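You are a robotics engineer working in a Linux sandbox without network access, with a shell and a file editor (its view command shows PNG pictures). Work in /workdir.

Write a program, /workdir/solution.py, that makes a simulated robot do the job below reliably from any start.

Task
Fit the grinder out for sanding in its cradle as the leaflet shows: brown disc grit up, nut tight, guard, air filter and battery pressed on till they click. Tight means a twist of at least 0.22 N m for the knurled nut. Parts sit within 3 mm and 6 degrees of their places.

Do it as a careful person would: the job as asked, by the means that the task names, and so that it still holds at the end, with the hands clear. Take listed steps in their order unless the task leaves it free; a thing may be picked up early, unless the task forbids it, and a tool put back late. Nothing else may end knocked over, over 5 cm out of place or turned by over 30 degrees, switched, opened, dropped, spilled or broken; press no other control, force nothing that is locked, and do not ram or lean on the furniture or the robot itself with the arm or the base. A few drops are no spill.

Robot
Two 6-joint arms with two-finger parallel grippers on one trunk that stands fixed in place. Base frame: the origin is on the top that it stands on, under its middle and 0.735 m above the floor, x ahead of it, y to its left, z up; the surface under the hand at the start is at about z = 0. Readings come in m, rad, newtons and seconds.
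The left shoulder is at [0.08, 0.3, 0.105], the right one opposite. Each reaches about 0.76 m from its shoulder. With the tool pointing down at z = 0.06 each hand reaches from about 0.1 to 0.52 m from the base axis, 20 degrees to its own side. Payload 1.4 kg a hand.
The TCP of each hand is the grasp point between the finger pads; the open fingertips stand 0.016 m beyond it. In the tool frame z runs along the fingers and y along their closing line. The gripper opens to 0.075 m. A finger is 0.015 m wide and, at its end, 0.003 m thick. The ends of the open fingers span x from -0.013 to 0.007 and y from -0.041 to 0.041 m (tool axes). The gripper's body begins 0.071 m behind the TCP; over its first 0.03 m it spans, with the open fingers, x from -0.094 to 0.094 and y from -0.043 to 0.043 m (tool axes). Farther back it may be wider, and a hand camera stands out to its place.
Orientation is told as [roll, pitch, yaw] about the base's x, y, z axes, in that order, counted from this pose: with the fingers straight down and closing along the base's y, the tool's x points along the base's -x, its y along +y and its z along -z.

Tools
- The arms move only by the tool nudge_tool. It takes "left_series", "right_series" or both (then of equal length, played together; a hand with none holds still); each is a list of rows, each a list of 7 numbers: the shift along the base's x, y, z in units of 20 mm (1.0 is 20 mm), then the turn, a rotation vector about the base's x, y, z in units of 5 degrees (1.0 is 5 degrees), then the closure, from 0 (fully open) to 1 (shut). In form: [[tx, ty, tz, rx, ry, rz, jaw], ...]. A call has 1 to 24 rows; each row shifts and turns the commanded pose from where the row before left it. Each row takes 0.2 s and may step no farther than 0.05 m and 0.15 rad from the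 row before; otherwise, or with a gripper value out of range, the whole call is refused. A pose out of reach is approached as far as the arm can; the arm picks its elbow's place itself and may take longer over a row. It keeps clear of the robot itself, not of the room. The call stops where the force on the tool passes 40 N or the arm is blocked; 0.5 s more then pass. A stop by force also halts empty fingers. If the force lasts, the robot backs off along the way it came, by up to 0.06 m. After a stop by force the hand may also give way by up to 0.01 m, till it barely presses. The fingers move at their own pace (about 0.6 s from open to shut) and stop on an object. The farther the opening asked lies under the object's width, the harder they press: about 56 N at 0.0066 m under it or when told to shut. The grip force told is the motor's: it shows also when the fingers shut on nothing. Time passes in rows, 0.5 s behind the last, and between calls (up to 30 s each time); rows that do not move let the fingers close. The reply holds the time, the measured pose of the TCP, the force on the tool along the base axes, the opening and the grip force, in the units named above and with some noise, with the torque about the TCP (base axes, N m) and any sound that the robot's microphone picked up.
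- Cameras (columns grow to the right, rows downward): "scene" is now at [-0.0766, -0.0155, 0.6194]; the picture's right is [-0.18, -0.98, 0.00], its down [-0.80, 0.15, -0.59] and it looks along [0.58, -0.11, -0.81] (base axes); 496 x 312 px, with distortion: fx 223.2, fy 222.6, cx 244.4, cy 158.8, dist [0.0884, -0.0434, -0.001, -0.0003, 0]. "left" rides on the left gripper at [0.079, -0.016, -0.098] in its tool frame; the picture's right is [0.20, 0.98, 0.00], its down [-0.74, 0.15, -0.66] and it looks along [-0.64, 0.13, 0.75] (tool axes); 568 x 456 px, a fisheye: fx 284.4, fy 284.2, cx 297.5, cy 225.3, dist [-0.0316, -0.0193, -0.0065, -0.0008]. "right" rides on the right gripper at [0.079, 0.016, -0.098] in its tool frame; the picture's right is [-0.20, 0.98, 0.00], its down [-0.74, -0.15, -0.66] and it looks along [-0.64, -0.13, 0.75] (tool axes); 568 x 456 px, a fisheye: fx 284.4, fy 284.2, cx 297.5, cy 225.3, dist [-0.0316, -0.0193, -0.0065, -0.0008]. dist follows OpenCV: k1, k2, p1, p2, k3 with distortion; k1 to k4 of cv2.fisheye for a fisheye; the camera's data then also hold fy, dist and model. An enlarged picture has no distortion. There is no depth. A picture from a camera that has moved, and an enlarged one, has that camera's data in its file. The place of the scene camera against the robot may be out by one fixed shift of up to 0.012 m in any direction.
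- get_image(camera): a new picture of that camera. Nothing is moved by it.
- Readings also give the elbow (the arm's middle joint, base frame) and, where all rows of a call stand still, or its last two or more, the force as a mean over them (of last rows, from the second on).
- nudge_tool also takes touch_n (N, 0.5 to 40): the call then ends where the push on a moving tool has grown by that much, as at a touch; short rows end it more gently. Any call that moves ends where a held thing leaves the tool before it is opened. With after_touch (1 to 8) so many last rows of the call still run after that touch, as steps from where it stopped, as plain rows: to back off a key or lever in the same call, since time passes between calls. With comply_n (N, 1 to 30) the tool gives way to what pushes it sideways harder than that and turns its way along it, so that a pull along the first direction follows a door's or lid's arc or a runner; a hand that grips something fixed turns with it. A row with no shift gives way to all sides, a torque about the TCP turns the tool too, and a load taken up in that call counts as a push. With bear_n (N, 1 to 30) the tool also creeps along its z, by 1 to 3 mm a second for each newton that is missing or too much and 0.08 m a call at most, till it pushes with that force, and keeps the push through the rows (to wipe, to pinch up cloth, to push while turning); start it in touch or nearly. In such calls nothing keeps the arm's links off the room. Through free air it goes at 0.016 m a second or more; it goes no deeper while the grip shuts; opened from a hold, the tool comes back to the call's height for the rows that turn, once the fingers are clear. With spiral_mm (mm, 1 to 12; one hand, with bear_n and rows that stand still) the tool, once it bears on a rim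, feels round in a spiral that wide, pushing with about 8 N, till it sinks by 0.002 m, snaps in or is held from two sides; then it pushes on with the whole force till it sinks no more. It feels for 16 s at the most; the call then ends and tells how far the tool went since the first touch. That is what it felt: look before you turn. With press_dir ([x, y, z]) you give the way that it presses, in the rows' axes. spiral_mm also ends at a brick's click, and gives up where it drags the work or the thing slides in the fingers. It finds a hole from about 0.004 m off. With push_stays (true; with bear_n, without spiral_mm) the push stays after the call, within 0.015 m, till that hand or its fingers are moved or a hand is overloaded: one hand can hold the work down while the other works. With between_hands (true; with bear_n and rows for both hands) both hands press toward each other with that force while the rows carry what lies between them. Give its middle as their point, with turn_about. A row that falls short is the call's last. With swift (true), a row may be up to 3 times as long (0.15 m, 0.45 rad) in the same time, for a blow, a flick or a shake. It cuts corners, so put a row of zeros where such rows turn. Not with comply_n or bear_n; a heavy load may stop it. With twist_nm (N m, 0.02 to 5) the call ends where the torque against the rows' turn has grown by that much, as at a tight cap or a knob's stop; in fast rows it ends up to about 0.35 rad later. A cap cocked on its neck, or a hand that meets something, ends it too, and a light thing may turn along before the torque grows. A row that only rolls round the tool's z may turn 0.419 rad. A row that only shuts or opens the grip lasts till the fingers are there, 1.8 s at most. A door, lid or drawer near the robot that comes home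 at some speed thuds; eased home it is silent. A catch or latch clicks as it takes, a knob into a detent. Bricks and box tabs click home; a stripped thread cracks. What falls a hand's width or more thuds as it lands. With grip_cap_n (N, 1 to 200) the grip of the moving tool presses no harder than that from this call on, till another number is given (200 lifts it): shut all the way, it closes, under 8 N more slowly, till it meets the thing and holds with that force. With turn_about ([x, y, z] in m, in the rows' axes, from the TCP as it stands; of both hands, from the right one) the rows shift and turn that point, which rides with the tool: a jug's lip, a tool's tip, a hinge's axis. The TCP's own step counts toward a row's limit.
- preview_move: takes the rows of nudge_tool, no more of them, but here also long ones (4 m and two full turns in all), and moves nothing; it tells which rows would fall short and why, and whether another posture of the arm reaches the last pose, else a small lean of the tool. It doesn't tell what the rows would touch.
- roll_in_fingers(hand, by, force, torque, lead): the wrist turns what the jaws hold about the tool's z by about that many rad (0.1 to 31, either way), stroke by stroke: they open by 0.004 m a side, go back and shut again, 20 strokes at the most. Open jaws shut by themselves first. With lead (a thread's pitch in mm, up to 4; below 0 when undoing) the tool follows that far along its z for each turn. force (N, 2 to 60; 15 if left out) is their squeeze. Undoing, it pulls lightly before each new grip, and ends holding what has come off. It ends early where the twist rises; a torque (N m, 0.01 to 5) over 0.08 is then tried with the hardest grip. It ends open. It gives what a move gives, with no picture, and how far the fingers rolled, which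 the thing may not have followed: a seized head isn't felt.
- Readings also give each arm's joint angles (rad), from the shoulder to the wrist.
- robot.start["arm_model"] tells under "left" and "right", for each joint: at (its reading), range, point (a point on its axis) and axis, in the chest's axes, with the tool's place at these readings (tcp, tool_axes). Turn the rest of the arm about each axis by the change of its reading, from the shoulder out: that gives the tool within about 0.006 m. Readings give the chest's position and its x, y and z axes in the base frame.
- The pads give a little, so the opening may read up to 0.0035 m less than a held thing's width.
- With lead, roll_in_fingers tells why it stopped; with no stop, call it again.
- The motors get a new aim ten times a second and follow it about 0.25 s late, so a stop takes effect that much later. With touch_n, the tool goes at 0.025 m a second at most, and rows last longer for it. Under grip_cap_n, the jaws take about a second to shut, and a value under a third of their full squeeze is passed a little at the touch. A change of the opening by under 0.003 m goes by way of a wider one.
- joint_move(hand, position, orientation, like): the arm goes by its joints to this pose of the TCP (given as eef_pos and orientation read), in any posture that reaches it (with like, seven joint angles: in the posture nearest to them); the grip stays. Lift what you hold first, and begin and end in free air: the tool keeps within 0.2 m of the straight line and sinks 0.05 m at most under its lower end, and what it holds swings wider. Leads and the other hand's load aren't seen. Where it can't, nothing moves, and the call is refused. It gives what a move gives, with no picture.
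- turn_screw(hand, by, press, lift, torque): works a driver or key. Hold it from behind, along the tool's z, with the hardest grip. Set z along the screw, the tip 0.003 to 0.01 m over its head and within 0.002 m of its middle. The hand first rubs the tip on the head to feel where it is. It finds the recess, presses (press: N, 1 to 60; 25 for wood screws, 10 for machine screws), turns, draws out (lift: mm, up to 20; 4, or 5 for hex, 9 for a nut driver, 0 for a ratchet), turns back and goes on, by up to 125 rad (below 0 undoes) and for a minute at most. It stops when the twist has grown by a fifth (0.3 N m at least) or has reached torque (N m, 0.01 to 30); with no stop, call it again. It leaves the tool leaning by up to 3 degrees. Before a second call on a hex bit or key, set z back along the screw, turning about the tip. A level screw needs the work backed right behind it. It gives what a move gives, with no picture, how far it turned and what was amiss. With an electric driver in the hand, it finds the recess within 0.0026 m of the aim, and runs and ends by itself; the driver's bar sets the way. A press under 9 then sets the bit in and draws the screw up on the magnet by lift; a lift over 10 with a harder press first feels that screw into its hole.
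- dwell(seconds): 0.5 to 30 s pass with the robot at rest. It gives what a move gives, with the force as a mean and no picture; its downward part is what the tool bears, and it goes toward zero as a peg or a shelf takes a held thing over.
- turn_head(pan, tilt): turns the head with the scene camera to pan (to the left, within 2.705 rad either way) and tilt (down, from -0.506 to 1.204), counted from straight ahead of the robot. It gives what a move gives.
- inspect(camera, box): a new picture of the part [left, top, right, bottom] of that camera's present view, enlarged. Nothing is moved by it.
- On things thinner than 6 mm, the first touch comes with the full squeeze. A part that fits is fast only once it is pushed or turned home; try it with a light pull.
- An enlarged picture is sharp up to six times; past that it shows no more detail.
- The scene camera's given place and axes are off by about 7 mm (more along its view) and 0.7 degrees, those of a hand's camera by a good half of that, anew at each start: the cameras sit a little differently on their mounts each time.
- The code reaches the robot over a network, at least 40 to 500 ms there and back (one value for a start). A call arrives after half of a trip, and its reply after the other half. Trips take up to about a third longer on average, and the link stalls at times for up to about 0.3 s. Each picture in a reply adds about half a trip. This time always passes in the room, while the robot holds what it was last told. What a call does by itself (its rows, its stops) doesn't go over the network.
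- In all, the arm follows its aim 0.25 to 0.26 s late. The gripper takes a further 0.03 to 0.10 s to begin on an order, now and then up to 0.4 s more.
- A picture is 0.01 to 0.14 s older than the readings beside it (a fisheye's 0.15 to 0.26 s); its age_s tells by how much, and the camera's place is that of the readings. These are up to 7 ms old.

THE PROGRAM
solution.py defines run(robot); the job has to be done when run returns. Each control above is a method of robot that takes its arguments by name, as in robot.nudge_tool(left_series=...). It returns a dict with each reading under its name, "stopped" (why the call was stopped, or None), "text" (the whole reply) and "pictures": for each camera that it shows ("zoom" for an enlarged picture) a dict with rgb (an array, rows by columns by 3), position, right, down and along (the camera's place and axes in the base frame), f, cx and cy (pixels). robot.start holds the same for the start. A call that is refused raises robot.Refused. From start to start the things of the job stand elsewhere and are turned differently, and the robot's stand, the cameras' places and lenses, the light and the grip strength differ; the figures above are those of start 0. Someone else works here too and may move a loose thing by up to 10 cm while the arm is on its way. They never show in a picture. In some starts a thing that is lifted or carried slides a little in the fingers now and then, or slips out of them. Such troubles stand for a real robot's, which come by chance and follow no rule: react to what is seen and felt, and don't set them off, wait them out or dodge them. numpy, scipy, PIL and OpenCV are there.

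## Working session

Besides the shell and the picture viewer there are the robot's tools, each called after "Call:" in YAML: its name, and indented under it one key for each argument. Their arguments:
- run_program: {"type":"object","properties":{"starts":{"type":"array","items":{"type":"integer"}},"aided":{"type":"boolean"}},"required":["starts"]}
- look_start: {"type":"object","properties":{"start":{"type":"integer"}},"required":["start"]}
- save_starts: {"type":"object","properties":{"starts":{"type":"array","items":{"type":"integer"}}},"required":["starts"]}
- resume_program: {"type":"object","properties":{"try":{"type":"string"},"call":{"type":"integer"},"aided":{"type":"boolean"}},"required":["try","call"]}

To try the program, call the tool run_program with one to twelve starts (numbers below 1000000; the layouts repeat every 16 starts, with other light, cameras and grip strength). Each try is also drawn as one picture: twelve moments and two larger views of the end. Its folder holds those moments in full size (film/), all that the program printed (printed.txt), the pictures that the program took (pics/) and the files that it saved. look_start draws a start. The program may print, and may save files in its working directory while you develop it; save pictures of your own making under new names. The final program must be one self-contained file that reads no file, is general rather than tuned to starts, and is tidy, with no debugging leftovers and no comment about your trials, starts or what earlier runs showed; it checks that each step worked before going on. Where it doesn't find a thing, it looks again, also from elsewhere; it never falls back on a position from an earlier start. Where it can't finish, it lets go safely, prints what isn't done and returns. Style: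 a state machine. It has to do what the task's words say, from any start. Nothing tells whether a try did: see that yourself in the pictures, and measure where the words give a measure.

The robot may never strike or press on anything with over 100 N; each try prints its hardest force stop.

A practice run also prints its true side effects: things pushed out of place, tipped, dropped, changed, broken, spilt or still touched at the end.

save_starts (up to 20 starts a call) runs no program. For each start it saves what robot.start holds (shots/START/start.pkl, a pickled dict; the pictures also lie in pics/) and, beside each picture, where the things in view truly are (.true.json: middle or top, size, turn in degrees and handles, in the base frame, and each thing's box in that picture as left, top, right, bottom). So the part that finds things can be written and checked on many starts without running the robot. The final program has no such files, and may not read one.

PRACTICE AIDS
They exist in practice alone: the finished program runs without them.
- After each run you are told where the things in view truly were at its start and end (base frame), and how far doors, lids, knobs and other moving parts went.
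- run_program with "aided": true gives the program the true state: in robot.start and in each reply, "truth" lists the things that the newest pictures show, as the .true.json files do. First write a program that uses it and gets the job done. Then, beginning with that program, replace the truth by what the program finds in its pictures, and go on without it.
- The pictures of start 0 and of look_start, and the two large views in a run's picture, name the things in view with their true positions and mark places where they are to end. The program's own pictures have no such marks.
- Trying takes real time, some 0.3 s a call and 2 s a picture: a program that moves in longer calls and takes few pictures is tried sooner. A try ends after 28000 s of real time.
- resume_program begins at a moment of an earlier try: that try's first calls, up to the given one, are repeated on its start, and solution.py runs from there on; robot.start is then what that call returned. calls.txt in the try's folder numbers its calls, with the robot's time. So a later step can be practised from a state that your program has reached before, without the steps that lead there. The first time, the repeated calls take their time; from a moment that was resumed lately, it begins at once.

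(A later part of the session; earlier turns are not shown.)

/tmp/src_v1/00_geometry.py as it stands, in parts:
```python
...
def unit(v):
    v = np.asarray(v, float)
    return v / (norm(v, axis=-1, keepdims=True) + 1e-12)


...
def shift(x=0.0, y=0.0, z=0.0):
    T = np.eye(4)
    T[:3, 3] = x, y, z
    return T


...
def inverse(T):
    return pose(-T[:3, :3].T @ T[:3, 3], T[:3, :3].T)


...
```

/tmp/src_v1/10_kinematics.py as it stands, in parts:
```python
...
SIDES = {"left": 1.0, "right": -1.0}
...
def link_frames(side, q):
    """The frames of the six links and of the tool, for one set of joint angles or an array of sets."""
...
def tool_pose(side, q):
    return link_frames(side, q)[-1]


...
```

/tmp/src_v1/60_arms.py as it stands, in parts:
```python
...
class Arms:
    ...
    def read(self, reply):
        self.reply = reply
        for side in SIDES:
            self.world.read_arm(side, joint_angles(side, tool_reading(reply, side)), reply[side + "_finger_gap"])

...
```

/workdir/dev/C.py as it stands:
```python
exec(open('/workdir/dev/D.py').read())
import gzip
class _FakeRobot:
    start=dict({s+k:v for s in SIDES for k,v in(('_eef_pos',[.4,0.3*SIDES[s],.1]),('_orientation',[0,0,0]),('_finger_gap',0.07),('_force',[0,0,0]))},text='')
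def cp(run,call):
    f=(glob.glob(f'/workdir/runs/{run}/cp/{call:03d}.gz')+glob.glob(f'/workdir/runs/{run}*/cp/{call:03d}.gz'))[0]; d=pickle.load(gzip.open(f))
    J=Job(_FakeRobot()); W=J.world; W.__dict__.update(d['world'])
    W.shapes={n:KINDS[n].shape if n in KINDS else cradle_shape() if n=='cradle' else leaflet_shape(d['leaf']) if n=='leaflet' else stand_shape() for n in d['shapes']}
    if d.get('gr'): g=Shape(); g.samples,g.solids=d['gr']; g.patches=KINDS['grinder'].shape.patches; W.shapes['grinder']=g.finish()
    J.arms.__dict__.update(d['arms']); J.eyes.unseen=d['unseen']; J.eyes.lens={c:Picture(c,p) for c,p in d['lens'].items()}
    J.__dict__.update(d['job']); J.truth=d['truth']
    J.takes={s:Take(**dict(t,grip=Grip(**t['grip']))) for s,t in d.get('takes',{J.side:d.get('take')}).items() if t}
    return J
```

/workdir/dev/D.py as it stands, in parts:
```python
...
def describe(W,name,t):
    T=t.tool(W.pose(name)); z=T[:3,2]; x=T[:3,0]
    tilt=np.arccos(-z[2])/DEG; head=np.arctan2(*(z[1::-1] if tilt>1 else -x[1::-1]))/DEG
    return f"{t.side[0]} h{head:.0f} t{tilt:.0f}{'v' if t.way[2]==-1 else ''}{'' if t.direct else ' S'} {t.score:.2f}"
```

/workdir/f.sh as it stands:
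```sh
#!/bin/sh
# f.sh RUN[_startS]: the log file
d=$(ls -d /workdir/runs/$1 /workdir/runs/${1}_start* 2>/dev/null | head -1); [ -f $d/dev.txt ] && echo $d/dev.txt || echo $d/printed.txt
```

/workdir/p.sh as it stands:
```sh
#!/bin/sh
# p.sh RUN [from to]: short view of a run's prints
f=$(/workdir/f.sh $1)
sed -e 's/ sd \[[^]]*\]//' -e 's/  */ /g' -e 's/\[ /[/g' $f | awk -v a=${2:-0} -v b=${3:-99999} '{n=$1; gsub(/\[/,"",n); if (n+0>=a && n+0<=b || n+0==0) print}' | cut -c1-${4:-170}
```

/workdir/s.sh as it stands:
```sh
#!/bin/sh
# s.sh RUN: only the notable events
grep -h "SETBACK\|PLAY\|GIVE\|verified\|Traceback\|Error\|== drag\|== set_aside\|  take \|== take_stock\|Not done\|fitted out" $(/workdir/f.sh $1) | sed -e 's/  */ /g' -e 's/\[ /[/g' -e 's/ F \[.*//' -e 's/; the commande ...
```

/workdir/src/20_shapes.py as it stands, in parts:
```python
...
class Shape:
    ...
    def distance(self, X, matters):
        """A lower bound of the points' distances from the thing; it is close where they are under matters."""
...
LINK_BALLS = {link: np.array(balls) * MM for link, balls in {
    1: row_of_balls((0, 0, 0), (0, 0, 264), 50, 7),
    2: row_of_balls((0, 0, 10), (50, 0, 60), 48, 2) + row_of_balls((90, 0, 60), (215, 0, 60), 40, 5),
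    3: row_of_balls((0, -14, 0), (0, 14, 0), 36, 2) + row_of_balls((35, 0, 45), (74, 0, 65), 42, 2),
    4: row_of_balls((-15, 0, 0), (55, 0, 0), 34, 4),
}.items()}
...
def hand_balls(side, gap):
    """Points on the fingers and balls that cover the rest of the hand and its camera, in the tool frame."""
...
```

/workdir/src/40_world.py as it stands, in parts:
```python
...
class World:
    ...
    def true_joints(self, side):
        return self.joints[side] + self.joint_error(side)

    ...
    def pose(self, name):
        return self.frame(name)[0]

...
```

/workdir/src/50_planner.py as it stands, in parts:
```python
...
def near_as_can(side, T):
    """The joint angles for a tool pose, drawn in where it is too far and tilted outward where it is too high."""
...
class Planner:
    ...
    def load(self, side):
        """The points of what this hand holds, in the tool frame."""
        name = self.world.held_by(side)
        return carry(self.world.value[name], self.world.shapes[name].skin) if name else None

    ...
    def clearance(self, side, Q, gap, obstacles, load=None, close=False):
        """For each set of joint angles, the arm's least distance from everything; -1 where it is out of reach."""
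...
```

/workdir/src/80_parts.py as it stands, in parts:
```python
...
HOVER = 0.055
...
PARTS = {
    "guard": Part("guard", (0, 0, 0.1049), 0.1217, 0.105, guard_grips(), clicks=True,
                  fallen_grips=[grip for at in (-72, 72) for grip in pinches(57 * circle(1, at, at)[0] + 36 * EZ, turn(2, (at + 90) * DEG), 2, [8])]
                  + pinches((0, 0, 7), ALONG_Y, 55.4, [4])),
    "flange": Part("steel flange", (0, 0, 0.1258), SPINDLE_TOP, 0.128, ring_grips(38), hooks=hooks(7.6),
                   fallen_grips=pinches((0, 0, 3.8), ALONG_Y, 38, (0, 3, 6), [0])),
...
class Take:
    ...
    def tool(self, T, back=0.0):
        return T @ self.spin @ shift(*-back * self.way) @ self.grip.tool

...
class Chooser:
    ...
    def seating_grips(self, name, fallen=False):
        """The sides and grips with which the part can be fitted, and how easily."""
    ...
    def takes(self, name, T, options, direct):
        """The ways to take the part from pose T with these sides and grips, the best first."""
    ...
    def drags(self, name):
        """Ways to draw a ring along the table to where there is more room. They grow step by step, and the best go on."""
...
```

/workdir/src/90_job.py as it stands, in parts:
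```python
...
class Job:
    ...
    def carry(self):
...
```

```bash
cd /workdir && ./p.sh 037_start65 168 200 200 | grep -v "grinder q" | cut -c1-185; for s in 56 57 58 59 60 61 62 63 64 66; do echo $s; grep "== release \['nut\|== screw\|== reach_nut" runs/037_start$s/dev.txt | head -5 | sed -e 's/  */ /g' -e 's/ sd \[[^]]*\]//' -e 's/ F \[.*//' | cut -c1-150; done
```

```text
[0 0s] == survey ['guard'] left TRUE [193. -317. 27.] z0 tilt 0 yaw -173.0 gap 75.1 F [0.2 -0.4 0.3]
[0 1s] observe left left q0.84 n103 d [5.9 -1.8 -1.2] [-0. 0.2 -0.1]
[0 2s] observe right right q0.85 n101 d [-5.4 0.2 6.2] [-0.2 0.2 0.1]
[168 685s] track right nut q0.82 n104 d [-0.5 0. -1.1] [0.4 0.2 -0. ]
[168 686s] == carry ['nut'] right TRUE [317. -277. 57.] z49 tilt 1 yaw 82.0 gap 38.7 F [-0.5 -0.9 -3.9]
[171 698s] track scene nut q0.71 n42 d [-0.8 -0. -0.7] [-0.2 0.3 0.1]
[172 704s] track right nut q0.77 n104 d [0.5 -0. -0.2] [0.1 0.1 -0. ]
[172 704s] seat off [-0.9 3.5 33. ] lean 1.5 yaw 134.4 TRUE [362. 90. 194.] z187 tilt 1 yaw 66.0 gap 38.7 F [-3.3 -6.9 -5.9]
[172 704s] == align ['nut'] right off [-0.9 3.5 33. ] lean 1.5 yaw 134.4 TRUE [362. 90. 194.] z187 tilt 1 yaw 66.0 gap 38.7 F [-3.3 -6.9 -5.9]
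[174 713s] track right nut q0.78 n104 d [0.2 -0. -0. ] [0. -0. -0.]
[175 715s] track scene nut q0.75 n31 d [0.1 0.1 -0. ] [0. 0. 0.]
[175 715s] seat off [1.5 -2.5 18.5] lean 0.5 yaw 135.0 TRUE [356. 89. 181.] z173 tilt 1 yaw 67.0 gap 38.7 F [5.2 7. 3.1]
[176 719s] settle miss [0.7 -1. 0. ]
[177 723s] settle miss [-0.3 0.1 -0.2]
[178 725s] track right nut q0.78 n104 d [0.1 -0. -0. ] [-0. -0. -0.]
[178 725s] seat off [-1.5 0.1 16.4] lean 0.4 yaw 134.8 TRUE [358. 90. 178.] z171 tilt 0 yaw 67.0 gap 38.7 F [4.8 6.4 3.3]
[178 725s] == insert ['nut'] right off [-1.5 0.1 16.4] lean 0.4 yaw 134.8 TRUE [358. 90. 178.] z171 tilt 0 yaw 67.0 gap 38.7 F [4.8 6.4 3.3]
[180 735s] track right nut q0.80 n104 d [0. 0. -0.] [0. -0. 0.]
[181 740s] track scene nut q0.82 n28 d [-0.2 0.4 -0.2] [0. 0. 0.]
[181 740s] seat off [0. -0.9 8.7] lean 0.7 yaw 135.1 TRUE [357. 90. 171.] z164 tilt 1 yaw 67.0 gap 38.7 F [4. 7.2 4.2]
[181 740s] == release ['nut'] right off [0. -0.9 8.7] lean 0.7 yaw 135.1 TRUE [357. 90. 171.] z164 tilt 1 yaw 67.0 gap 38.7 F [4. 7.2 4.2]
[183 747s] == reach_nut ['nut'] right off [0. -0.9 8.7] lean 0.7 yaw 135.1 TRUE [357. 90. 170.] z160 tilt 6 yaw 67.0 gap 52.7 F [0.9 -1.1 -3.9]
[187 763s] track left nut q0.66 n119 d [-0.6 1. 0.2] [-2.6 -4.7 0. ]
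[187 763s] on_seat ('left', np.float64(0.1605)) True off [-0.3 -1.1 7.7] lean 5.3 yaw 135.1 TRUE [357. 90. 170.] z160 tilt 6 yaw 67.0 gap 56.5 F [-3.9 5.8 -5. ]
[189 768s] track left nut q0.71 n123 d [-1.4 1.4 1.1] [-2.5 -4.4 0. ]
[189 768s] on_seat ('left', np.float64(0.1605)) True off [-0. -2. 8.6] lean 5.1 yaw 135.1 TRUE [357. 90. 170.] z160 tilt 6 yaw 67.0 gap 56.5 F [-0.5 -0.4 2.9]
[190 771s] settle miss [-0.6 0.4 -1.4]
[190 771s] == screw ['nut'] left off [-0. -2. 8.6] lean 5.1 yaw 135.1 TRUE [357. 90. 170.] z160 tilt 6 yaw 67.0 gap 56.5 F [4.8 -5.1 4.1]
[192 787s] twist 0.14 raw 0.08 hand [-3.8 -2.2 156.9] off [-0. -2. 8.6] lean 5.1 yaw 135.1 TRUE [357. 95. 171.] z162 tilt 5 yaw -50.0 gap 38.2 F [-6.8 2.1 0.5]
[194 792s] == screw ['nut'] left off [-0. -0. 8.2] lean 0.0 yaw 0.0 TRUE [352. 96. 168.] z151 tilt 26 yaw -51.0 gap 56.3 F [-3.6 4.6 -4.1]
[196 810s] twist 0.11 raw 0.06 hand [-1.5 3.3 158.2] off [-0. -0. 8.2] lean 0.0 yaw 0.0 TRUE [362. 93. 169.] z151 tilt 27 yaw -166.0 gap 40.4 F [-6.3 1.9 -2.2]
[198 815s] == screw ['nut'] left off [0. -0. 7.7] lean 0.0 yaw 0.0 TRUE [360. 90. 160.] z153 tilt 0 yaw -163.0 gap 55.3 F [-3. 4.9 -3.9]
[200 842s] twist 0.11 raw 0.07 hand [-1.1 2.2 160.2] off [0. -0. 7.7] lean 0.0 yaw 0.0 TRUE [360. 90. 160.] z153 tilt 1 yaw 73.0 gap 37.7 F [-6.6 2.1 0.3]
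56
[185 791s] == release ['nut'] left off [-0.3 -0.4 8. ] lean 4.6 yaw 29.9 TRUE [359. 90. 169.] z162 tilt 0 yaw 124.0 gap 39.0
[187 798s] == reach_nut ['nut'] left off [-0.3 -0.4 8. ] lean 4.6 yaw 29.9 TRUE [360. 90. 169.] z162 tilt 0 yaw 124.0 gap 52.9
[195 820s] == screw ['nut'] left off [-0. 0.1 8.3] lean 0.7 yaw 30.0 TRUE [360. 90. 169.] z162 tilt 0 yaw 124.0 gap 55.7
[199 840s] == screw ['nut'] left off [ 0. -0. 7.8] lean 0.0 yaw 0.0 TRUE [360. 90. 168.] z162 tilt 0 yaw 4.0 gap 55.2
[203 852s] == reach_nut ['nut'] left off [ 0. -0. 7.8] lean 0.0 yaw 0.0 TRUE [360. 90. 168.] z162 tilt 0 yaw -2.0 gap 52.8
57
[226 966s] == release ['nut'] right off [-0.1 0.6 8.2] lean 0.1 yaw 120.0 TRUE [359. 90. 169.] z162 tilt 0 yaw -44.0 gap 38.2
[228 972s] == reach_nut ['nut'] right off [-0.1 0.6 8.2] lean 0.1 yaw 120.0 TRUE [359. 90. 169.] z162 tilt 0 yaw -44.0 gap 52.1
[237 993s] == screw ['nut'] left off [-0.2 0.1 7.6] lean 1.1 yaw 120.0 TRUE [359. 90. 169.] z162 tilt 0 yaw -44.0 gap 56.0
[241 1012s] == screw ['nut'] left off [ 0. -0. 7.1] lean 0.0 yaw 0.0 TRUE [359. 90. 168.] z162 tilt 0 yaw -164.0 gap 55.4
[245 1031s] == screw ['nut'] left off [ 0. -0. 6.7] lean 0.0 yaw 0.0 TRUE [359. 90. 168.] z161 tilt 0 yaw 75.0 gap 56.3
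58
[228 984s] == release ['nut'] left off [0.1 0.2 8.3] lean 0.1 yaw 60.0 TRUE [360. 190. 169.] z162 tilt 0 yaw 134.0 gap 38.2
[230 992s] == reach_nut ['nut'] left off [0.1 0.2 8.3] lean 0.1 yaw 60.0 TRUE [360. 190. 169.] z162 tilt 0 yaw 134.0 gap 52.1
[236 1008s] == screw ['nut'] left off [0.1 0.1 8.3] lean 0.8 yaw 60.0 TRUE [360. 190. 169.] z162 tilt 0 yaw 134.0 gap 56.1
[240 1028s] == screw ['nut'] left off [ 0. -0. 7.8] lean 0.0 yaw 0.0 TRUE [360. 190. 168.] z162 tilt 0 yaw 4.0 gap 56.0
[244 1050s] == screw ['nut'] left off [ 0. -0. 7.3] lean 0.0 yaw 0.0 TRUE [360. 190. 168.] z161 tilt 0 yaw -126.0 gap 56.6
59
[183 718s] == release ['nut'] left off [0.1 0.1 8.5] lean 0.1 yaw 59.9 TRUE [360. 141. 169.] z162 tilt 0 yaw -104.0 gap 37.9
[185 725s] == reach_nut ['nut'] left off [0.1 0.1 8.5] lean 0.1 yaw 59.9 TRUE [360. 141. 169.] z162 tilt 0 yaw -104.0 gap 52.1
[191 743s] == screw ['nut'] left off [0. 0.3 8.2] lean 0.5 yaw 60.0 TRUE [360. 141. 169.] z162 tilt 0 yaw -104.0 gap 56.1
[195 764s] == screw ['nut'] left off [0. 0. 7.8] lean 0.0 yaw -0.0 TRUE [360. 140. 168.] z162 tilt 0 yaw 132.0 gap 56.5
[199 776s] == reach_nut ['nut'] left off [0. 0. 7.8] lean 0.0 yaw -0.0 TRUE [360. 141. 168.] z162 tilt 0 yaw 129.0 gap 52.8
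60
[171 671s] == release ['nut'] left off [0.1 0.1 8.4] lean 0.2 yaw 30.0 TRUE [359. 90. 169.] z162 tilt 1 yaw 64.0 gap 38.8
[173 679s] == reach_nut ['nut'] left off [0.1 0.1 8.4] lean 0.2 yaw 30.0 TRUE [360. 90. 169.] z162 tilt 0 yaw 64.0 gap 52.9
[179 701s] == screw ['nut'] left off [0.1 0.2 8.2] lean 0.9 yaw 30.0 TRUE [360. 90. 169.] z162 tilt 0 yaw 64.0 gap 56.0
[183 722s] == screw ['nut'] left off [0. 0. 7.8] lean 0.0 yaw 0.0 TRUE [360. 90. 168.] z162 tilt 0 yaw -55.0 gap 55.9
[187 735s] == reach_nut ['nut'] left off [0. 0. 7.8] lean 0.0 yaw 0.0 TRUE [360. 90. 168.] z162 tilt 0 yaw -58.0 gap 52.5
61
[203 820s] == release ['nut'] right off [-0.1 0.4 8.1] lean 0.2 yaw 134.7 TRUE [360. 90. 169.] z162 tilt 0 yaw 170.0 gap 39.1
[205 826s] == reach_nut ['nut'] right off [-0.1 0.4 8.1] lean 0.2 yaw 134.7 TRUE [360. 90. 169.] z162 tilt 0 yaw 170.0 gap 52.8
[213 845s] == screw ['nut'] left off [0.1 0.3 7.8] lean 0.9 yaw 135.0 TRUE [360. 90. 169.] z162 tilt 0 yaw 170.0 gap 56.6
[217 863s] == screw ['nut'] left off [0. 0. 7.3] lean 0.0 yaw -0.0 TRUE [360. 90. 168.] z162 tilt 0 yaw 50.0 gap 55.9
[222 874s] == reach_nut ['nut'] left off [0. 0. 7.3] lean 0.0 yaw -0.0 TRUE [359. 91. 168.] z162 tilt 0 yaw 45.0 gap 52.6
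62
[202 862s] == release ['nut'] right off [0. 0.8 8.1] lean 0.0 yaw 119.7 TRUE [ 360. -110. 169.] z162 tilt 0 yaw -15.0 gap 37.7
[204 870s] == reach_nut ['nut'] right off [0. 0.8 8.1] lean 0.0 yaw 119.7 TRUE [ 360. -110. 169.] z162 tilt 0 yaw -15.0 gap 51.6
[211 888s] == screw ['nut'] right off [-0.1 0.1 7.8] lean 0.5 yaw 120.0 TRUE [ 360. -110. 169.] z162 tilt 0 yaw -15.0 gap 55.8
[215 910s] == screw ['nut'] right off [-0. -0. 7.3] lean 0.0 yaw -0.0 TRUE [ 360. -110. 168.] z162 tilt 0 yaw -137.0 gap 56.0
[219 933s] == screw ['nut'] right off [-0. -0. 6.8] lean 0.0 yaw -0.0 TRUE [ 360. -110. 168.] z161 tilt 0 yaw 101.0 gap 56.7
63
[167 707s] == release ['nut'] right off [0.1 0.3 8. ] lean 0.1 yaw 120.4 TRUE [ 359. -110. 169.] z162 tilt 0 yaw 173.0 gap 39.0
[169 716s] == reach_nut ['nut'] right off [0.1 0.3 8. ] lean 0.1 yaw 120.4 TRUE [ 359. -110. 169.] z162 tilt 0 yaw 173.0 gap 52.5
[176 733s] == screw ['nut'] right off [-0.2 -0. 7.8] lean 0.5 yaw 120.0 TRUE [ 359. -110. 169.] z162 tilt 0 yaw 173.0 gap 55.8
[180 756s] == screw ['nut'] right off [0. 0. 7.3] lean 0.0 yaw -0.0 TRUE [ 359. -110. 168.] z162 tilt 0 yaw 47.0 gap 56.2
[184 779s] == screw ['nut'] right off [-0. 0. 6.8] lean 0.0 yaw -0.0 TRUE [ 359. -110. 168.] z161 tilt 0 yaw -76.0 gap 56.3
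64
[199 870s] == release ['nut'] left off [0.1 0.3 8.5] lean 0.6 yaw 45.0 TRUE [359. -9. 169.] z162 tilt 0 yaw -122.0 gap 38.5
[201 876s] == reach_nut ['nut'] left off [0.1 0.3 8.5] lean 0.6 yaw 45.0 TRUE [359. -9. 169.] z162 tilt 0 yaw -122.0 gap 52.3
[209 898s] == screw ['nut'] right off [-0.2 0. 7.9] lean 0.2 yaw 45.0 TRUE [359. -9. 169.] z162 tilt 0 yaw -122.0 gap 56.0
[213 918s] == screw ['nut'] right off [0. 0. 7.5] lean 0.0 yaw -0.0 TRUE [359. -9. 169.] z162 tilt 0 yaw 123.0 gap 56.2
[217 939s] == screw ['nut'] right off [0. 0. 7.] lean 0.0 yaw -0.0 TRUE [359. -9. 168.] z161 tilt 0 yaw 8.0 gap 55.6
66
[165 649s] == release ['nut'] right off [0. 0.5 8.2] lean 0.2 yaw 134.9 TRUE [359. 89. 169.] z162 tilt 0 yaw -26.0 gap 38.5
[168 657s] == reach_nut ['nut'] right off [0. 0.5 8.2] lean 0.2 yaw 134.9 TRUE [359. 89. 169.] z162 tilt 0 yaw -26.0 gap 52.4
[175 680s] == screw ['nut'] left off [0.1 0.3 8. ] lean 1.0 yaw 135.0 TRUE [359. 89. 169.] z162 tilt 0 yaw -26.0 gap 55.5
[179 698s] == screw ['nut'] left off [ 0. -0. 7.5] lean 0.0 yaw 0.0 TRUE [359. 89. 168.] z162 tilt 0 yaw -147.0 gap 55.6
[183 718s] == screw ['nut'] left off [0. 0. 7.1] lean 0.0 yaw 0.0 TRUE [359. 90. 168.] z161 tilt 0 yaw 95.0 gap 55.7
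```

```bash
cd /workdir && for s in 56 58 60 63 66; do echo $s; grep -n "twist\|PLAY stopped\|== tighten\|== verify \['nut" runs/037_start$s/dev.txt | tail -13 | sed -e 's/  */ /g' -e 's/ sd \[[^]]*\]//' -e 's/ hand .*TRUE//' -e 's/; the comm.*//' -e 's/^[0-9]*://' -e 's/ off .*TRUE//' | cut -c1-110; done; for s in 62 63 64 66; do ./s.sh 037_start$s | grep -v "verified\| take \|stops so" | cut -c1-120; done
```

```text
56
[436 1647s] twist 0.13 raw 0.10 [360. 91. 160.] z153 tilt 0 yaw 156.0 gap 38.5 F [ 4.3 -5.6 2.1]
[437 1654s] twist 0.15 raw 0.12 [360. 91. 160.] z153 tilt 0 yaw 151.0 gap 38.5 F [ 4.3 -6.2 1.6]
[438 1659s] twist 0.13 raw 0.10 [360. 91. 160.] z153 tilt 0 yaw 146.0 gap 38.5 F [ 4.8 -5.9 2.8]
[439 1665s] twist 0.14 raw 0.12 [360. 91. 160.] z153 tilt 0 yaw 141.0 gap 38.5 F [ 3.9 -4.7 3.3]
[443 1674s] PLAY stopped in row 3 (left hand): the torque grew by the amount asked
[453 1692s] == tighten ['nut'] left [360. 91. 160.] z153 tilt 0 yaw 136.0 gap 55.7 F [ 4.1 -5.6 3.1]
[455 1701s] twist 0.23 raw 0.20 [360. 91. 160.] z153 tilt 0 yaw 131.0 gap 38.5 F [ 4.2 -5.9 2.8]
[456 1706s] twist 0.28 raw 0.25 [360. 91. 160.] z153 tilt 0 yaw 126.0 gap 38.4 F [ 2.1 -5.4 2.3]
[457 1711s] twist 0.34 raw 0.30 [360. 91. 160.] z153 tilt 0 yaw 122.0 gap 38.4 F [ 4.1 -6.5 4.9]
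[458 1715s] twist 0.42 raw 0.40 [361. 91. 160.] z153 tilt 0 yaw 118.0 gap 38.4 F [ 2.6 -4.5 2. ]
[459 1720s] twist 0.57 raw 0.55 [361. 91. 160.] z153 tilt 0 yaw 113.0 gap 38.4 F [ 3.6 -5.7 2.2]
[460 1725s] twist 0.72 raw 0.70 [360. 91. 160.] z153 tilt 0 yaw 109.0 gap 38.4 F [ 2.7 -5.6 2.1]
[463 1731s] == verify ['nut'] left [360. 91. 160.] z153 tilt 0 yaw 109.0 gap 52.2 F [-5. 3.8 -4.4]
58
[266 1194s] twist 0.12 raw 0.09 [360. 191. 165.] z158 tilt 0 yaw 174.0 gap 38.4 F [-5.1 -0.3 0.8]
[270 1221s] twist 0.14 raw 0.11 [359. 191. 164.] z157 tilt 0 yaw 45.0 gap 38.5 F [-5.7 0.2 0.5]
[274 1246s] twist 0.18 raw 0.14 [360. 191. 164.] z157 tilt 0 yaw -85.0 gap 38.9 F [-6.1 -0.7 0. ]
[278 1270s] twist 0.13 raw 0.09 [360. 191. 163.] z156 tilt 0 yaw 144.0 gap 37.9 F [-5.8 -0.1 -0.4]
[282 1295s] twist 0.15 raw 0.12 [360. 191. 163.] z156 tilt 0 yaw 14.0 gap 38.7 F [-5.8 -0.7 0.1]
[286 1323s] twist 0.14 raw 0.11 [360. 191. 162.] z155 tilt 0 yaw -117.0 gap 39.0 F [-5.4 -1. 0.2]
[290 1345s] twist 0.16 raw 0.12 [359. 191. 161.] z155 tilt 0 yaw 113.0 gap 38.0 F [-6.3 -0.5 -0.9]
[294 1366s] twist 0.10 raw 0.07 [360. 191. 161.] z154 tilt 1 yaw -17.0 gap 38.5 F [-5.1 -0.8 -1.1]
[298 1388s] twist 0.13 raw 0.08 [360. 191. 160.] z153 tilt 0 yaw -147.0 gap 38.8 F [-6.5 -0.5 -0.5]
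[302 1408s] PLAY stopped in row 13 (left hand): the torque grew by the amount asked
[313 1431s] == tighten ['nut'] left [359. 191. 160.] z153 tilt 0 yaw 125.0 gap 55.6 F [ 3.9 -3. 2.8]
[315 1438s] twist 0.61 raw 0.58 [359. 191. 160.] z153 tilt 0 yaw 122.0 gap 38.3 F [ 3.6 -5.4 3.4]
[317 1442s] == verify ['nut'] left [359. 191. 160.] z153 tilt 0 yaw 122.0 gap 52.3 F [-0.2 1. -2.2]
60
[250 985s] twist 0.13 raw 0.11 [359. 91. 164.] z158 tilt 0 yaw 54.0 gap 38.7 F [-6.2 0.1 -0.2]
[254 1007s] twist 0.12 raw 0.09 [359. 91. 164.] z157 tilt 0 yaw -66.0 gap 39.0 F [-6.9 0.9 -0.1]
[258 1029s] twist 0.15 raw 0.12 [360. 91. 163.] z157 tilt 0 yaw 174.0 gap 38.6 F [-6.5 0.8 0.2]
[262 1048s] twist 0.16 raw 0.13 [360. 91. 163.] z156 tilt 0 yaw 53.0 gap 38.7 F [-7.2 2. -0.9]
[266 1070s] twist 0.13 raw 0.11 [359. 91. 162.] z156 tilt 0 yaw -68.0 gap 39.0 F [-6.8 1.7 0.2]
[270 1092s] twist 0.10 raw 0.07 [359. 91. 162.] z155 tilt 0 yaw 171.0 gap 38.7 F [-6.5 0.1 -3. ]
[274 1118s] twist 0.15 raw 0.12 [359. 91. 161.] z155 tilt 0 yaw 50.0 gap 38.5 F [-6.7 1.2 -1.7]
[278 1146s] twist 0.13 raw 0.11 [360. 92. 161.] z154 tilt 0 yaw -71.0 gap 38.7 F [-6.3 1. -1.8]
[282 1173s] twist 0.11 raw 0.09 [360. 92. 160.] z154 tilt 0 yaw 168.0 gap 38.6 F [-7. 0.4 -1.5]
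[286 1200s] PLAY stopped in row 18 (left hand): the torque grew by the amount asked
[296 1223s] == tighten ['nut'] left [359. 91. 160.] z153 tilt 0 yaw 54.0 gap 56.7 F [ 4.4 -5.1 3.9]
[298 1230s] twist 0.64 raw 0.61 [359. 92. 160.] z153 tilt 0 yaw 51.0 gap 39.0 F [ 4.4 -7.2 4.9]
[301 1236s] == verify ['nut'] left [359. 91. 160.] z153 tilt 0 yaw 51.0 gap 53.1 F [-3.6 5.7 -5.5]
63
[218 963s] twist 0.15 raw 0.13 [ 359. -110. 163.] z157 tilt 0 yaw -109.0 gap 38.8 F [-2.1 -3.5 -0.4]
[222 985s] twist 0.16 raw 0.15 [ 359. -110. 163.] z156 tilt 0 yaw 127.0 gap 38.7 F [-2.9 -2.7 0. ]
[226 1004s] twist 0.16 raw 0.14 [ 359. -110. 162.] z155 tilt 0 yaw 3.0 gap 38.9 F [-2.9 -3.3 0.2]
[230 1029s] twist 0.13 raw 0.11 [ 359. -110. 162.] z155 tilt 0 yaw -120.0 gap 38.9 F [-2.9 -3.3 -0.1]
[234 1054s] twist 0.16 raw 0.13 [ 359. -110. 161.] z154 tilt 0 yaw 115.0 gap 38.6 F [-4.3 -4.2 -0.5]
[238 1079s] twist 0.14 raw 0.12 [ 359. -110. 161.] z154 tilt 0 yaw -12.0 gap 37.8 F [-2.4 -3.5 -0.1]
[242 1106s] twist 0.17 raw 0.13 [ 359. -110. 160.] z153 tilt 0 yaw -132.0 gap 37.6 F [-3.9 -5. 0.1]
[246 1128s] PLAY stopped in row 11 (right hand): the torque grew by the amount asked
[257 1152s] == tighten ['nut'] right [ 359. -110. 160.] z153 tilt 0 yaw 164.0 gap 55.9 F [6.7 1.7 3.9]
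[259 1161s] twist 0.24 raw 0.21 [ 359. -110. 160.] z153 tilt 0 yaw 164.0 gap 38.3 F [6.7 0.9 3.2]
[260 1166s] twist 0.56 raw 0.53 [ 359. -110. 160.] z153 tilt 0 yaw 162.0 gap 37.8 F [ 8.1 -0.1 3.1]
[261 1172s] twist 0.73 raw 0.71 [ 359. -110. 160.] z153 tilt 0 yaw 159.0 gap 37.8 F [ 6.5 -0.9 2.9]
[264 1178s] == verify ['nut'] right [ 359. -110. 160.] z153 tilt 0 yaw 159.0 gap 51.8 F [ 1.4 1.8 -2.8]
66
[229 951s] twist 0.18 raw 0.13 [359. 90. 162.] z155 tilt 0 yaw 101.0 gap 38.0 F [-7.2 1.3 0. ]
[233 976s] twist 0.16 raw 0.11 [359. 90. 162.] z155 tilt 0 yaw -19.0 gap 37.8 F [-7.8 2.6 -0.7]
[237 998s] twist 0.16 raw 0.12 [359. 90. 161.] z154 tilt 0 yaw -138.0 gap 37.6 F [-6. 0.9 -0.2]
[241 1019s] twist 0.14 raw 0.10 [359. 90. 161.] z154 tilt 0 yaw 102.0 gap 37.7 F [-6.5 1.3 -1.7]
[245 1042s] twist 0.23 raw 0.19 [359. 91. 160.] z153 tilt 0 yaw -18.0 gap 37.8 F [-6.3 0.8 -0.7]
[249 1050s] PLAY stopped in row 4 (left hand): the torque grew by the amount asked
[258 1070s] == tighten ['nut'] left [358. 90. 160.] z153 tilt 0 yaw -24.0 gap 55.8 F [ 4.2 -5.4 3.7]
[260 1077s] twist 0.27 raw 0.25 [358. 90. 160.] z153 tilt 0 yaw -25.0 gap 38.0 F [ 5.2 -5.1 3.1]
[261 1083s] twist 0.35 raw 0.33 [358. 90. 160.] z153 tilt 0 yaw -29.0 gap 38.0 F [ 4.8 -4.4 3.4]
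[262 1087s] twist 0.46 raw 0.44 [358. 90. 160.] z153 tilt 0 yaw -34.0 gap 37.7 F [ 5.5 -5.8 3.7]
[263 1093s] twist 0.53 raw 0.51 [358. 90. 160.] z153 tilt 0 yaw -37.0 gap 38.1 F [ 5.6 -5.6 3.6]
[264 1098s] twist 0.69 raw 0.67 [359. 90. 160.] z153 tilt 0 yaw -40.0 gap 38.1 F [ 5.1 -4.4 2.2]
[266 1103s] == verify ['nut'] left [359. 90. 160.] z153 tilt 0 yaw -40.0 gap 51.9 F [ 0.4 1.7 -4.1]
[59 329s] == drag ['flange'] left TRUE [327. 106. 4.] z0 tilt 0 yaw 154.0 gap 0.0
[71 374s] SETBACK the steel flange is no longer where it was
[71 374s] == take_stock ['flange'] right TRUE [319. 107. 4.] z0 tilt 0 yaw 155.0 gap 54.4
[81 438s] == drag ['flange'] left TRUE [319. 107. 4.] z0 tilt 0 yaw 155.0 gap 0.0
[281 1266s] PLAY stopped in row 13 (right hand): the torque grew by the amount asked
[339 1415s] == set_aside ['battery'] right TRUE [482. -493. 93.] z41 tilt 3 yaw 96.0 gap 61.7
[246 1128s] PLAY stopped in row 11 (right hand): the torque grew by the amount asked
[298 1284s] SETBACK the battery has less room than it seemed
[298 1284s] == take_stock ['battery'] right TRUE [434. -576. 50.] z0 tilt 0 yaw -59.0 gap 58.3
[307 1302s] == set_aside ['battery'] right TRUE [426. -570. 90.] z38 tilt 3 yaw -59.0 gap 61.9
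[20 157s] SETBACK the guard is no longer where it was
[20 157s] == take_stock ['guard'] right TRUE [206. -519. 27.] z0 tilt 0 yaw 81.0 gap 23.7
[167 746s] == drag ['nut'] left TRUE [416. 71. 7.] z0 tilt 0 yaw -122.0 gap 0.0
[174 774s] SETBACK the knurled nut is no longer where it was
[174 774s] == take_stock ['nut'] left TRUE [438. 84. 7.] z0 tilt 0 yaw -127.0 gap 56.2
[283 1347s] PLAY stopped in row 13 (right hand): the torque grew by the amount asked
[342 1513s] == set_aside ['battery'] right TRUE [241. -177. 90.] z38 tilt 3 yaw -176.0 gap 61.9
[249 1050s] PLAY stopped in row 4 (left hand): the torque grew by the amount asked
[278 1134s] == set_aside ['filter'] left TRUE [225. 69. 61.] z39 tilt 0 yaw 110.0 gap 40.9
[330 1290s] == set_aside ['battery'] right TRUE [504. -235. 91.] z38 tilt 3 yaw 68.0 gap 61.7
```

```bash
cd /workdir && cat > /tmp/t.py <<'E'
exec(open('/workdir/dev/C.py').read())
np.set_printoptions(precision=3,suppress=True)
L=pickle.load(open('/workdir/runs/037_start55/log.pkl','rb'))
for i in range(85,92):
    n,k,d=L[i]; print(i,n,{a:(np.array(b)[[0,-1]].round(2) if 'series' in a else b) for a,b in k.items() if 'series' not in a},len(k.get('left_series',[])),d.get('left_eef_pos'),d.get('left_orientation'),d.get('left_force'),d.get('left_joint angles'))
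    for t in d.get('truth') or []:
        if 'pad' in t['name']: print('    ',t['centre'],t['tilt'])
J=cp('037_start55',88); W=J.world; t=J.take; T=W.pose('flange')
print(t.score,t.ease,t.way,len(t.slide))
look=near_as_can(t.side,shift(z=0.02)@t.tool(T,HOVER))
print('want',(shift(z=0.02)@t.tool(T,HOVER))[:3]); print('lookout',tool_pose(t.side,look)[:3]); print('is',W.pose('left')[:3])
print(look,W.true_joints('left'))
for n in W.shapes: print(n,J.planner.clearance('left',np.array([look,W.true_joints('left')]),0.0,[(W.shapes[n],W.pose(n))]))
E
python3 /tmp/t.py
```

```text
85 inspect {'camera': 'scene', 'box': [133, 137, 313, 250]} 0 None None None None
     [0.279, 0.241, 0.069] 0
86 nudge_tool {} 24 [0.4012, 0.2072, 0.3877] [0.819, -0.829, -1.186] [0.8, 2.1, 3.0] [0.401, -0.183, 0.0, 1.271, 0.969, 1.731, -0.504]
     [0.279, 0.241, 0.069] 0
87 nudge_tool {} 19 [0.3426, 0.1703, 0.1528] [0.674, 0.593, -1.857] [-8.6, 3.5, 26.6] [0.932, -0.131, 0.0, 2.187, 0.738, 2.381, -1.288]
     [0.279, 0.241, 0.069] 0
88 get_image {'camera': 'left'} 0 None None None None
     [0.279, 0.241, 0.069] 0
89 nudge_tool {} 15 [0.342, 0.1708, 0.1577] [0.719, 0.583, -1.831] [-2.4, 1.4, 2.3] [0.937, -0.157, 0.0, 2.206, 0.709, 2.396, -1.29]
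     [0.279, 0.241, 0.069] 0
90 inspect {'camera': 'left', 'box': [104, 153, 200, 249]} 0 None None None None
     [0.279, 0.241, 0.069] 0
91 nudge_tool {} 1 [0.3417, 0.1707, 0.1578] [0.719, 0.585, -1.833] [-2.5, 1.1, 2.2] [0.939, -0.157, 0.0, 2.206, 0.71, 2.398, -1.29]
     [0.279, 0.241, 0.069] 0
0.19605957878508007 0.30049002367791605 [-0. -0. -1.] 16
want [[ 0.353  0.73   0.585  0.319]
 [ 0.755 -0.592  0.282  0.181]
 [ 0.552  0.342 -0.76   0.094]]
lookout [[ 0.353  0.73   0.585  0.319]
 [ 0.755 -0.592  0.282  0.181]
 [ 0.552  0.342 -0.76   0.094]]
is [[ 0.161  0.655  0.738  0.344]
 [ 0.833 -0.492  0.255  0.174]
 [ 0.53   0.573 -0.625  0.16 ]]
[ 0.939 -0.063  2.277  0.775  2.264 -1.254] [ 0.926 -0.134  2.172  0.738  2.409 -1.223]
leaflet [0.025 0.025]
grinder [0.011 0.011]
cradle [0.021 0.025]
pad [0.015 0.025]
pad stand [0.025 0.025]
blue disc [0.025 0.025]
blue disc stand [0.025 0.025]
disc [0.025 0.025]
disc stand [0.025 0.025]
battery [0.025 0.025]
filter [0.025 0.025]
nut [0.025 0.025]
flange [0.025 0.025]
```

```bash
cd /workdir && cat >> /tmp/t.py <<'E'
d=L[87][2]; F=np.array(d['left_force']); M=np.array(d['left_wrist_torque']); print(F,M); p=np.cross(F,M)/F.dot(F)+W.pose('left')[:3,3]; print('line',p,unit(F))
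q=W.true_joints('left'); fr=link_frames('left',q[None]); 
for link,balls in {**LINK_BALLS,6:hand_balls('left',0)}.items():
    X=carry(fr[link],balls[:,:3])[0]; dist=W.shapes['grinder'].distance(carry(inverse(W.pose('grinder')),X),1.0)-balls[:,3]; k=dist.argmin(); print(link,X[k],balls[k],dist[k])
cv2.imwrite('/tmp/b.png',L[88][2]['pictures']['left']['rgb'][...,::-1])
E
python3 /tmp/t.py | tail -8; ls runs/037_start55/film | head -20; grep -n "def hand_balls" -A32 src/20_shapes.py; grep -n "LINK_BALLS" -B1 -A6 src/20_shapes.py | head -30
```

```text
flange [0.025 0.025]
[-8.6  3.5 26.6] [-2.16  1.08 -1.16]
line [0.303 0.089 0.158] [-0.305  0.124  0.944]
1 [0.072 0.284 0.105] [0.   0.   0.   0.05] 0.18154189924348085
2 [0.182 0.137 0.323] [0.215 0.    0.06  0.04 ] 0.12318150110569889
3 [0.251 0.046 0.264] [0.074 0.    0.065 0.042] 0.06256961663397989
4 [0.255 0.109 0.207] [0.055 0.    0.    0.034] 0.01697495294329597
6 [0.289 0.072 0.189] [-0.078  0.03  -0.085  0.019] 0.01097189727845212
00_0s.png
01_34s.png
02_74s.png
03_113s.png
04_149s.png
05_194s.png
06_278s.png
07_367s.png
08_459s.png
09_581s.png
10_770s.png
11_949s.png
340:def hand_balls(side, gap):
341-    """Points on the fingers and balls that cover the rest of the hand and its camera, in the tool frame."""
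342-    balls = []
343-    for sign, z in product((-1, 1), (16, 11, 5, -3, -13, -25, -37, -48, -60, -70)):
344-        front, back, thick = (np.interp(-z, (-16, 0, 13, 48, 71), values) for values in
345-                              ((5.2, 6, 6.7, 8.5, 9), (-5.8, -19.6, -30, -60, -84), (3.1, 5.4, 7.2, 20, 23)))
346-        across = np.linspace(back, front, 2 if z > 5 else 3)
347-        balls += [(x, sign * (gap / 2 + y), z, 0) for x in across for y in (0, thick)]
348-    balls += [(x, y, -85, 19) for x in (-78, -52, -26, 0) for y in (-30, -10, 10, 30)]
349-    camera = (87, -17 * SIDES[side], -108)
350-    balls += row_of_balls((-10, 0, -127), camera, 13, 7) + [(*camera, 24)]
351-    return np.array(balls) * MM
352-
353-
354-def pillar_shape(radius, height):
355-    s = Shape()
356-    s.drum((radius, 0), (radius, height))
357-    return s.finish()
358-
359-
360-def arm_foot_shape():
361-    s = Shape()
362-    s.block((-50, -105, 0), (45, 105, 8))
363-    s.drum((45, 0), (45, 70))
364-    return s.finish()
365-
366-
367-def leaflet_shape(width):
368-    """Origin in the middle of its foot, x toward its back."""
369-    s = Shape()
370-    s.solid([(x, y, z) for x, z in ((0, 0), (0, 15), (85, 275), (200, 275), (200, 0)) for y in (-width / 2, width / 2)])
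371-    return s.finish()
372-
325-# Balls (x, y, z, radius) that cover the links, by the index of their frames.
326:LINK_BALLS = {link: np.array(balls) * MM for link, balls in {
327-    1: row_of_balls((0, 0, 0), (0, 0, 264), 50, 7),
328-    2: row_of_balls((0, 0, 10), (50, 0, 60), 48, 2) + row_of_balls((90, 0, 60), (215, 0, 60), 40, 5),
329-    3: row_of_balls((0, -14, 0), (0, 14, 0), 36, 2) + row_of_balls((35, 0, 45), (74, 0, 65), 42, 2),
330-    4: row_of_balls((-15, 0, 0), (55, 0, 0), 34, 4),
331-}.items()}
332-
--
335-    frames = link_frames(side, q)
336:    return np.vstack([np.c_[carry(frames[link], balls[:, :3]), balls[:, 3]] for link, balls in LINK_BALLS.items()])
337-
338-
339-@lru_cache(maxsize=64)
340-def hand_balls(side, gap):
341-    """Points on the fingers and balls that cover the rest of the hand and its camera, in the tool frame."""
342-    balls = []
```

```bash
cd /workdir && cat > /tmp/t.py <<'E'
exec(open('/workdir/dev/C.py').read())
np.set_printoptions(precision=0,suppress=True)
def show(J,name):
    W=J.world; C=J.chooser; T=W.pose(name); t0=time.time()
    d=C.takes(name,T,C.seating_grips(name),True); s=C.takes(name,T,[(side,g,0.6) for side in SIDES for g in PARTS[name].grips],False); dr=C.drags(name)
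    f=lambda x:(f"{describe(W,name,x[0])} e{x[0].ease:.2f}"+(f" {x[0].slide[-1,:2]*1000}" if x[0].slide is not None else '')) if x else '-'
    return f"direct {f(d)} | shift {f(s)} | drag {f(dr)}"
for s,name in [a.split(':') for a in sys.argv[1:]]:
    calls=sorted(int(os.path.basename(f)[:3]) for f in glob.glob(f'/workdir/runs/037_start{s}/cp/???.gz')); first=None
    for c in calls:
        J=cp(f'037_start{s}',c)
        if first is None and name in J.world.shapes: first=c; print(s,name,J.world.pose(name)[:2,3]*1000,'early',show(J,name),flush=True)
        if J.name==name and name in J.world.shapes: print(s,name,'late ',show(J,name),flush=True); break
E
(OMP_NUM_THREADS=1 python3 /tmp/t.py 55:flange 57:flange 62:flange 65:flange > /tmp/o1 2>&1 &  OMP_NUM_THREADS=1 python3 /tmp/t.py 56:nut 58:nut 64:nut 66:nut 55:nut > /tmp/o2 2>&1; wait); cat /tmp/o1 /tmp/o2
python3 - <<'E'
import gzip,pickle,glob,numpy as np
np.set_printoptions(precision=0,suppress=True)
S=[]
for f in glob.glob('/workdir/runs/037_start*/cp/*.gz'):
    if 'start55' in f: continue
    d=pickle.load(gzip.open(f)); S+=list(d['arms']['sag'].values())
S=np.array(S)*1000; print(np.percentile(S,[0,1,50,99,100],axis=0))
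E
```

```text
55 flange [348. 189.] early direct - | shift - | drag l h-16 t6 S -0.28 e0.15 [-113.  -53.]
55 flange late  direct - | shift - | drag l h15 t18 S -0.23 e0.13 [-106.  -51.]
57 flange [433.  83.] early direct - | shift - | drag r h101 t41 S 0.24 e0.47 [ 36. -83.]
57 flange late  direct - | shift - | drag r h116 t37 S -0.22 e0.06 [ 40. -67.]
62 flange [331. 103.] early direct - | shift - | drag l h-45 t30 S 0.15 e0.19 [-84.  32.]
62 flange late  direct - | shift - | drag l h-30 t6 S 0.17 e0.48 [-71.  41.]
65 flange [279. 169.] early direct r h76 t39 0.38 e0.39 | shift r h76 t39 S 0.35 e0.39 | drag l h61 t30 S 0.94 e1.00 [-35. -37.]
65 flange late  direct l h46 t30 0.19 e0.26 | shift l h46 t30 S 0.21 e0.26 | drag l h46 t36 S 0.95 e1.00 [-31. -31.]
56 nut [483.  86.] early direct - | shift l h-105 t15 S -0.06 e0.03 | drag r h86 t41 S 0.34 e0.53 [  4. -73.]
56 nut late  direct l h-90 t30 0.24 e0.34 | shift l h-90 t30 S 0.24 e0.34 | drag l h-90 t30 S 0.48 e0.52 [28. 71.]
58 nut [452. 191.] early direct - | shift - | drag l h-90 t18 S -0.05 e0.03 [64. 92.]
58 nut late  direct - | shift - | drag l h-105 t24 S 0.38 e0.41 [26. 84.]
64 nut [422.  68.] early direct - | shift - | drag l h-0 t12 S 0.32 e0.62 [88.  6.]
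64 nut late  direct l h-106 t32 0.29 e0.20 | shift l h-121 t25 S 0.25 e0.19 | drag l h-77 t20 S 0.84 e0.93 [61. 12.]
66 nut [463.  22.] early direct r h105 t39 0.87 e0.82 | shift r h90 t25 S 0.63 e0.70 | drag r h90 t36 S 0.98 e0.96 [16. -8.]
66 nut late  direct r h105 t39 0.84 e0.79 | shift r h90 t32 S 0.62 e0.70 | drag r h106 t43 S 0.93 e1.00 [16. -7.]
55 nut [498. -60.] early direct r h75 t39 1.09 e1.00 | shift r h75 t25 S 0.68 e1.00 | drag r h75 t36 S 0.99 e1.00 [-4. -8.]
[[-20. -51. -58. -67. -47. -36.]
 [-18. -27. -28. -37. -36. -18.]
 [ -1.  -2.  -0.  -1.  -1.  -0.]
 [ 19.  12.  61.  26.  16.  27.]
 [ 30.  31.  84.  35.  27.  39.]]
```

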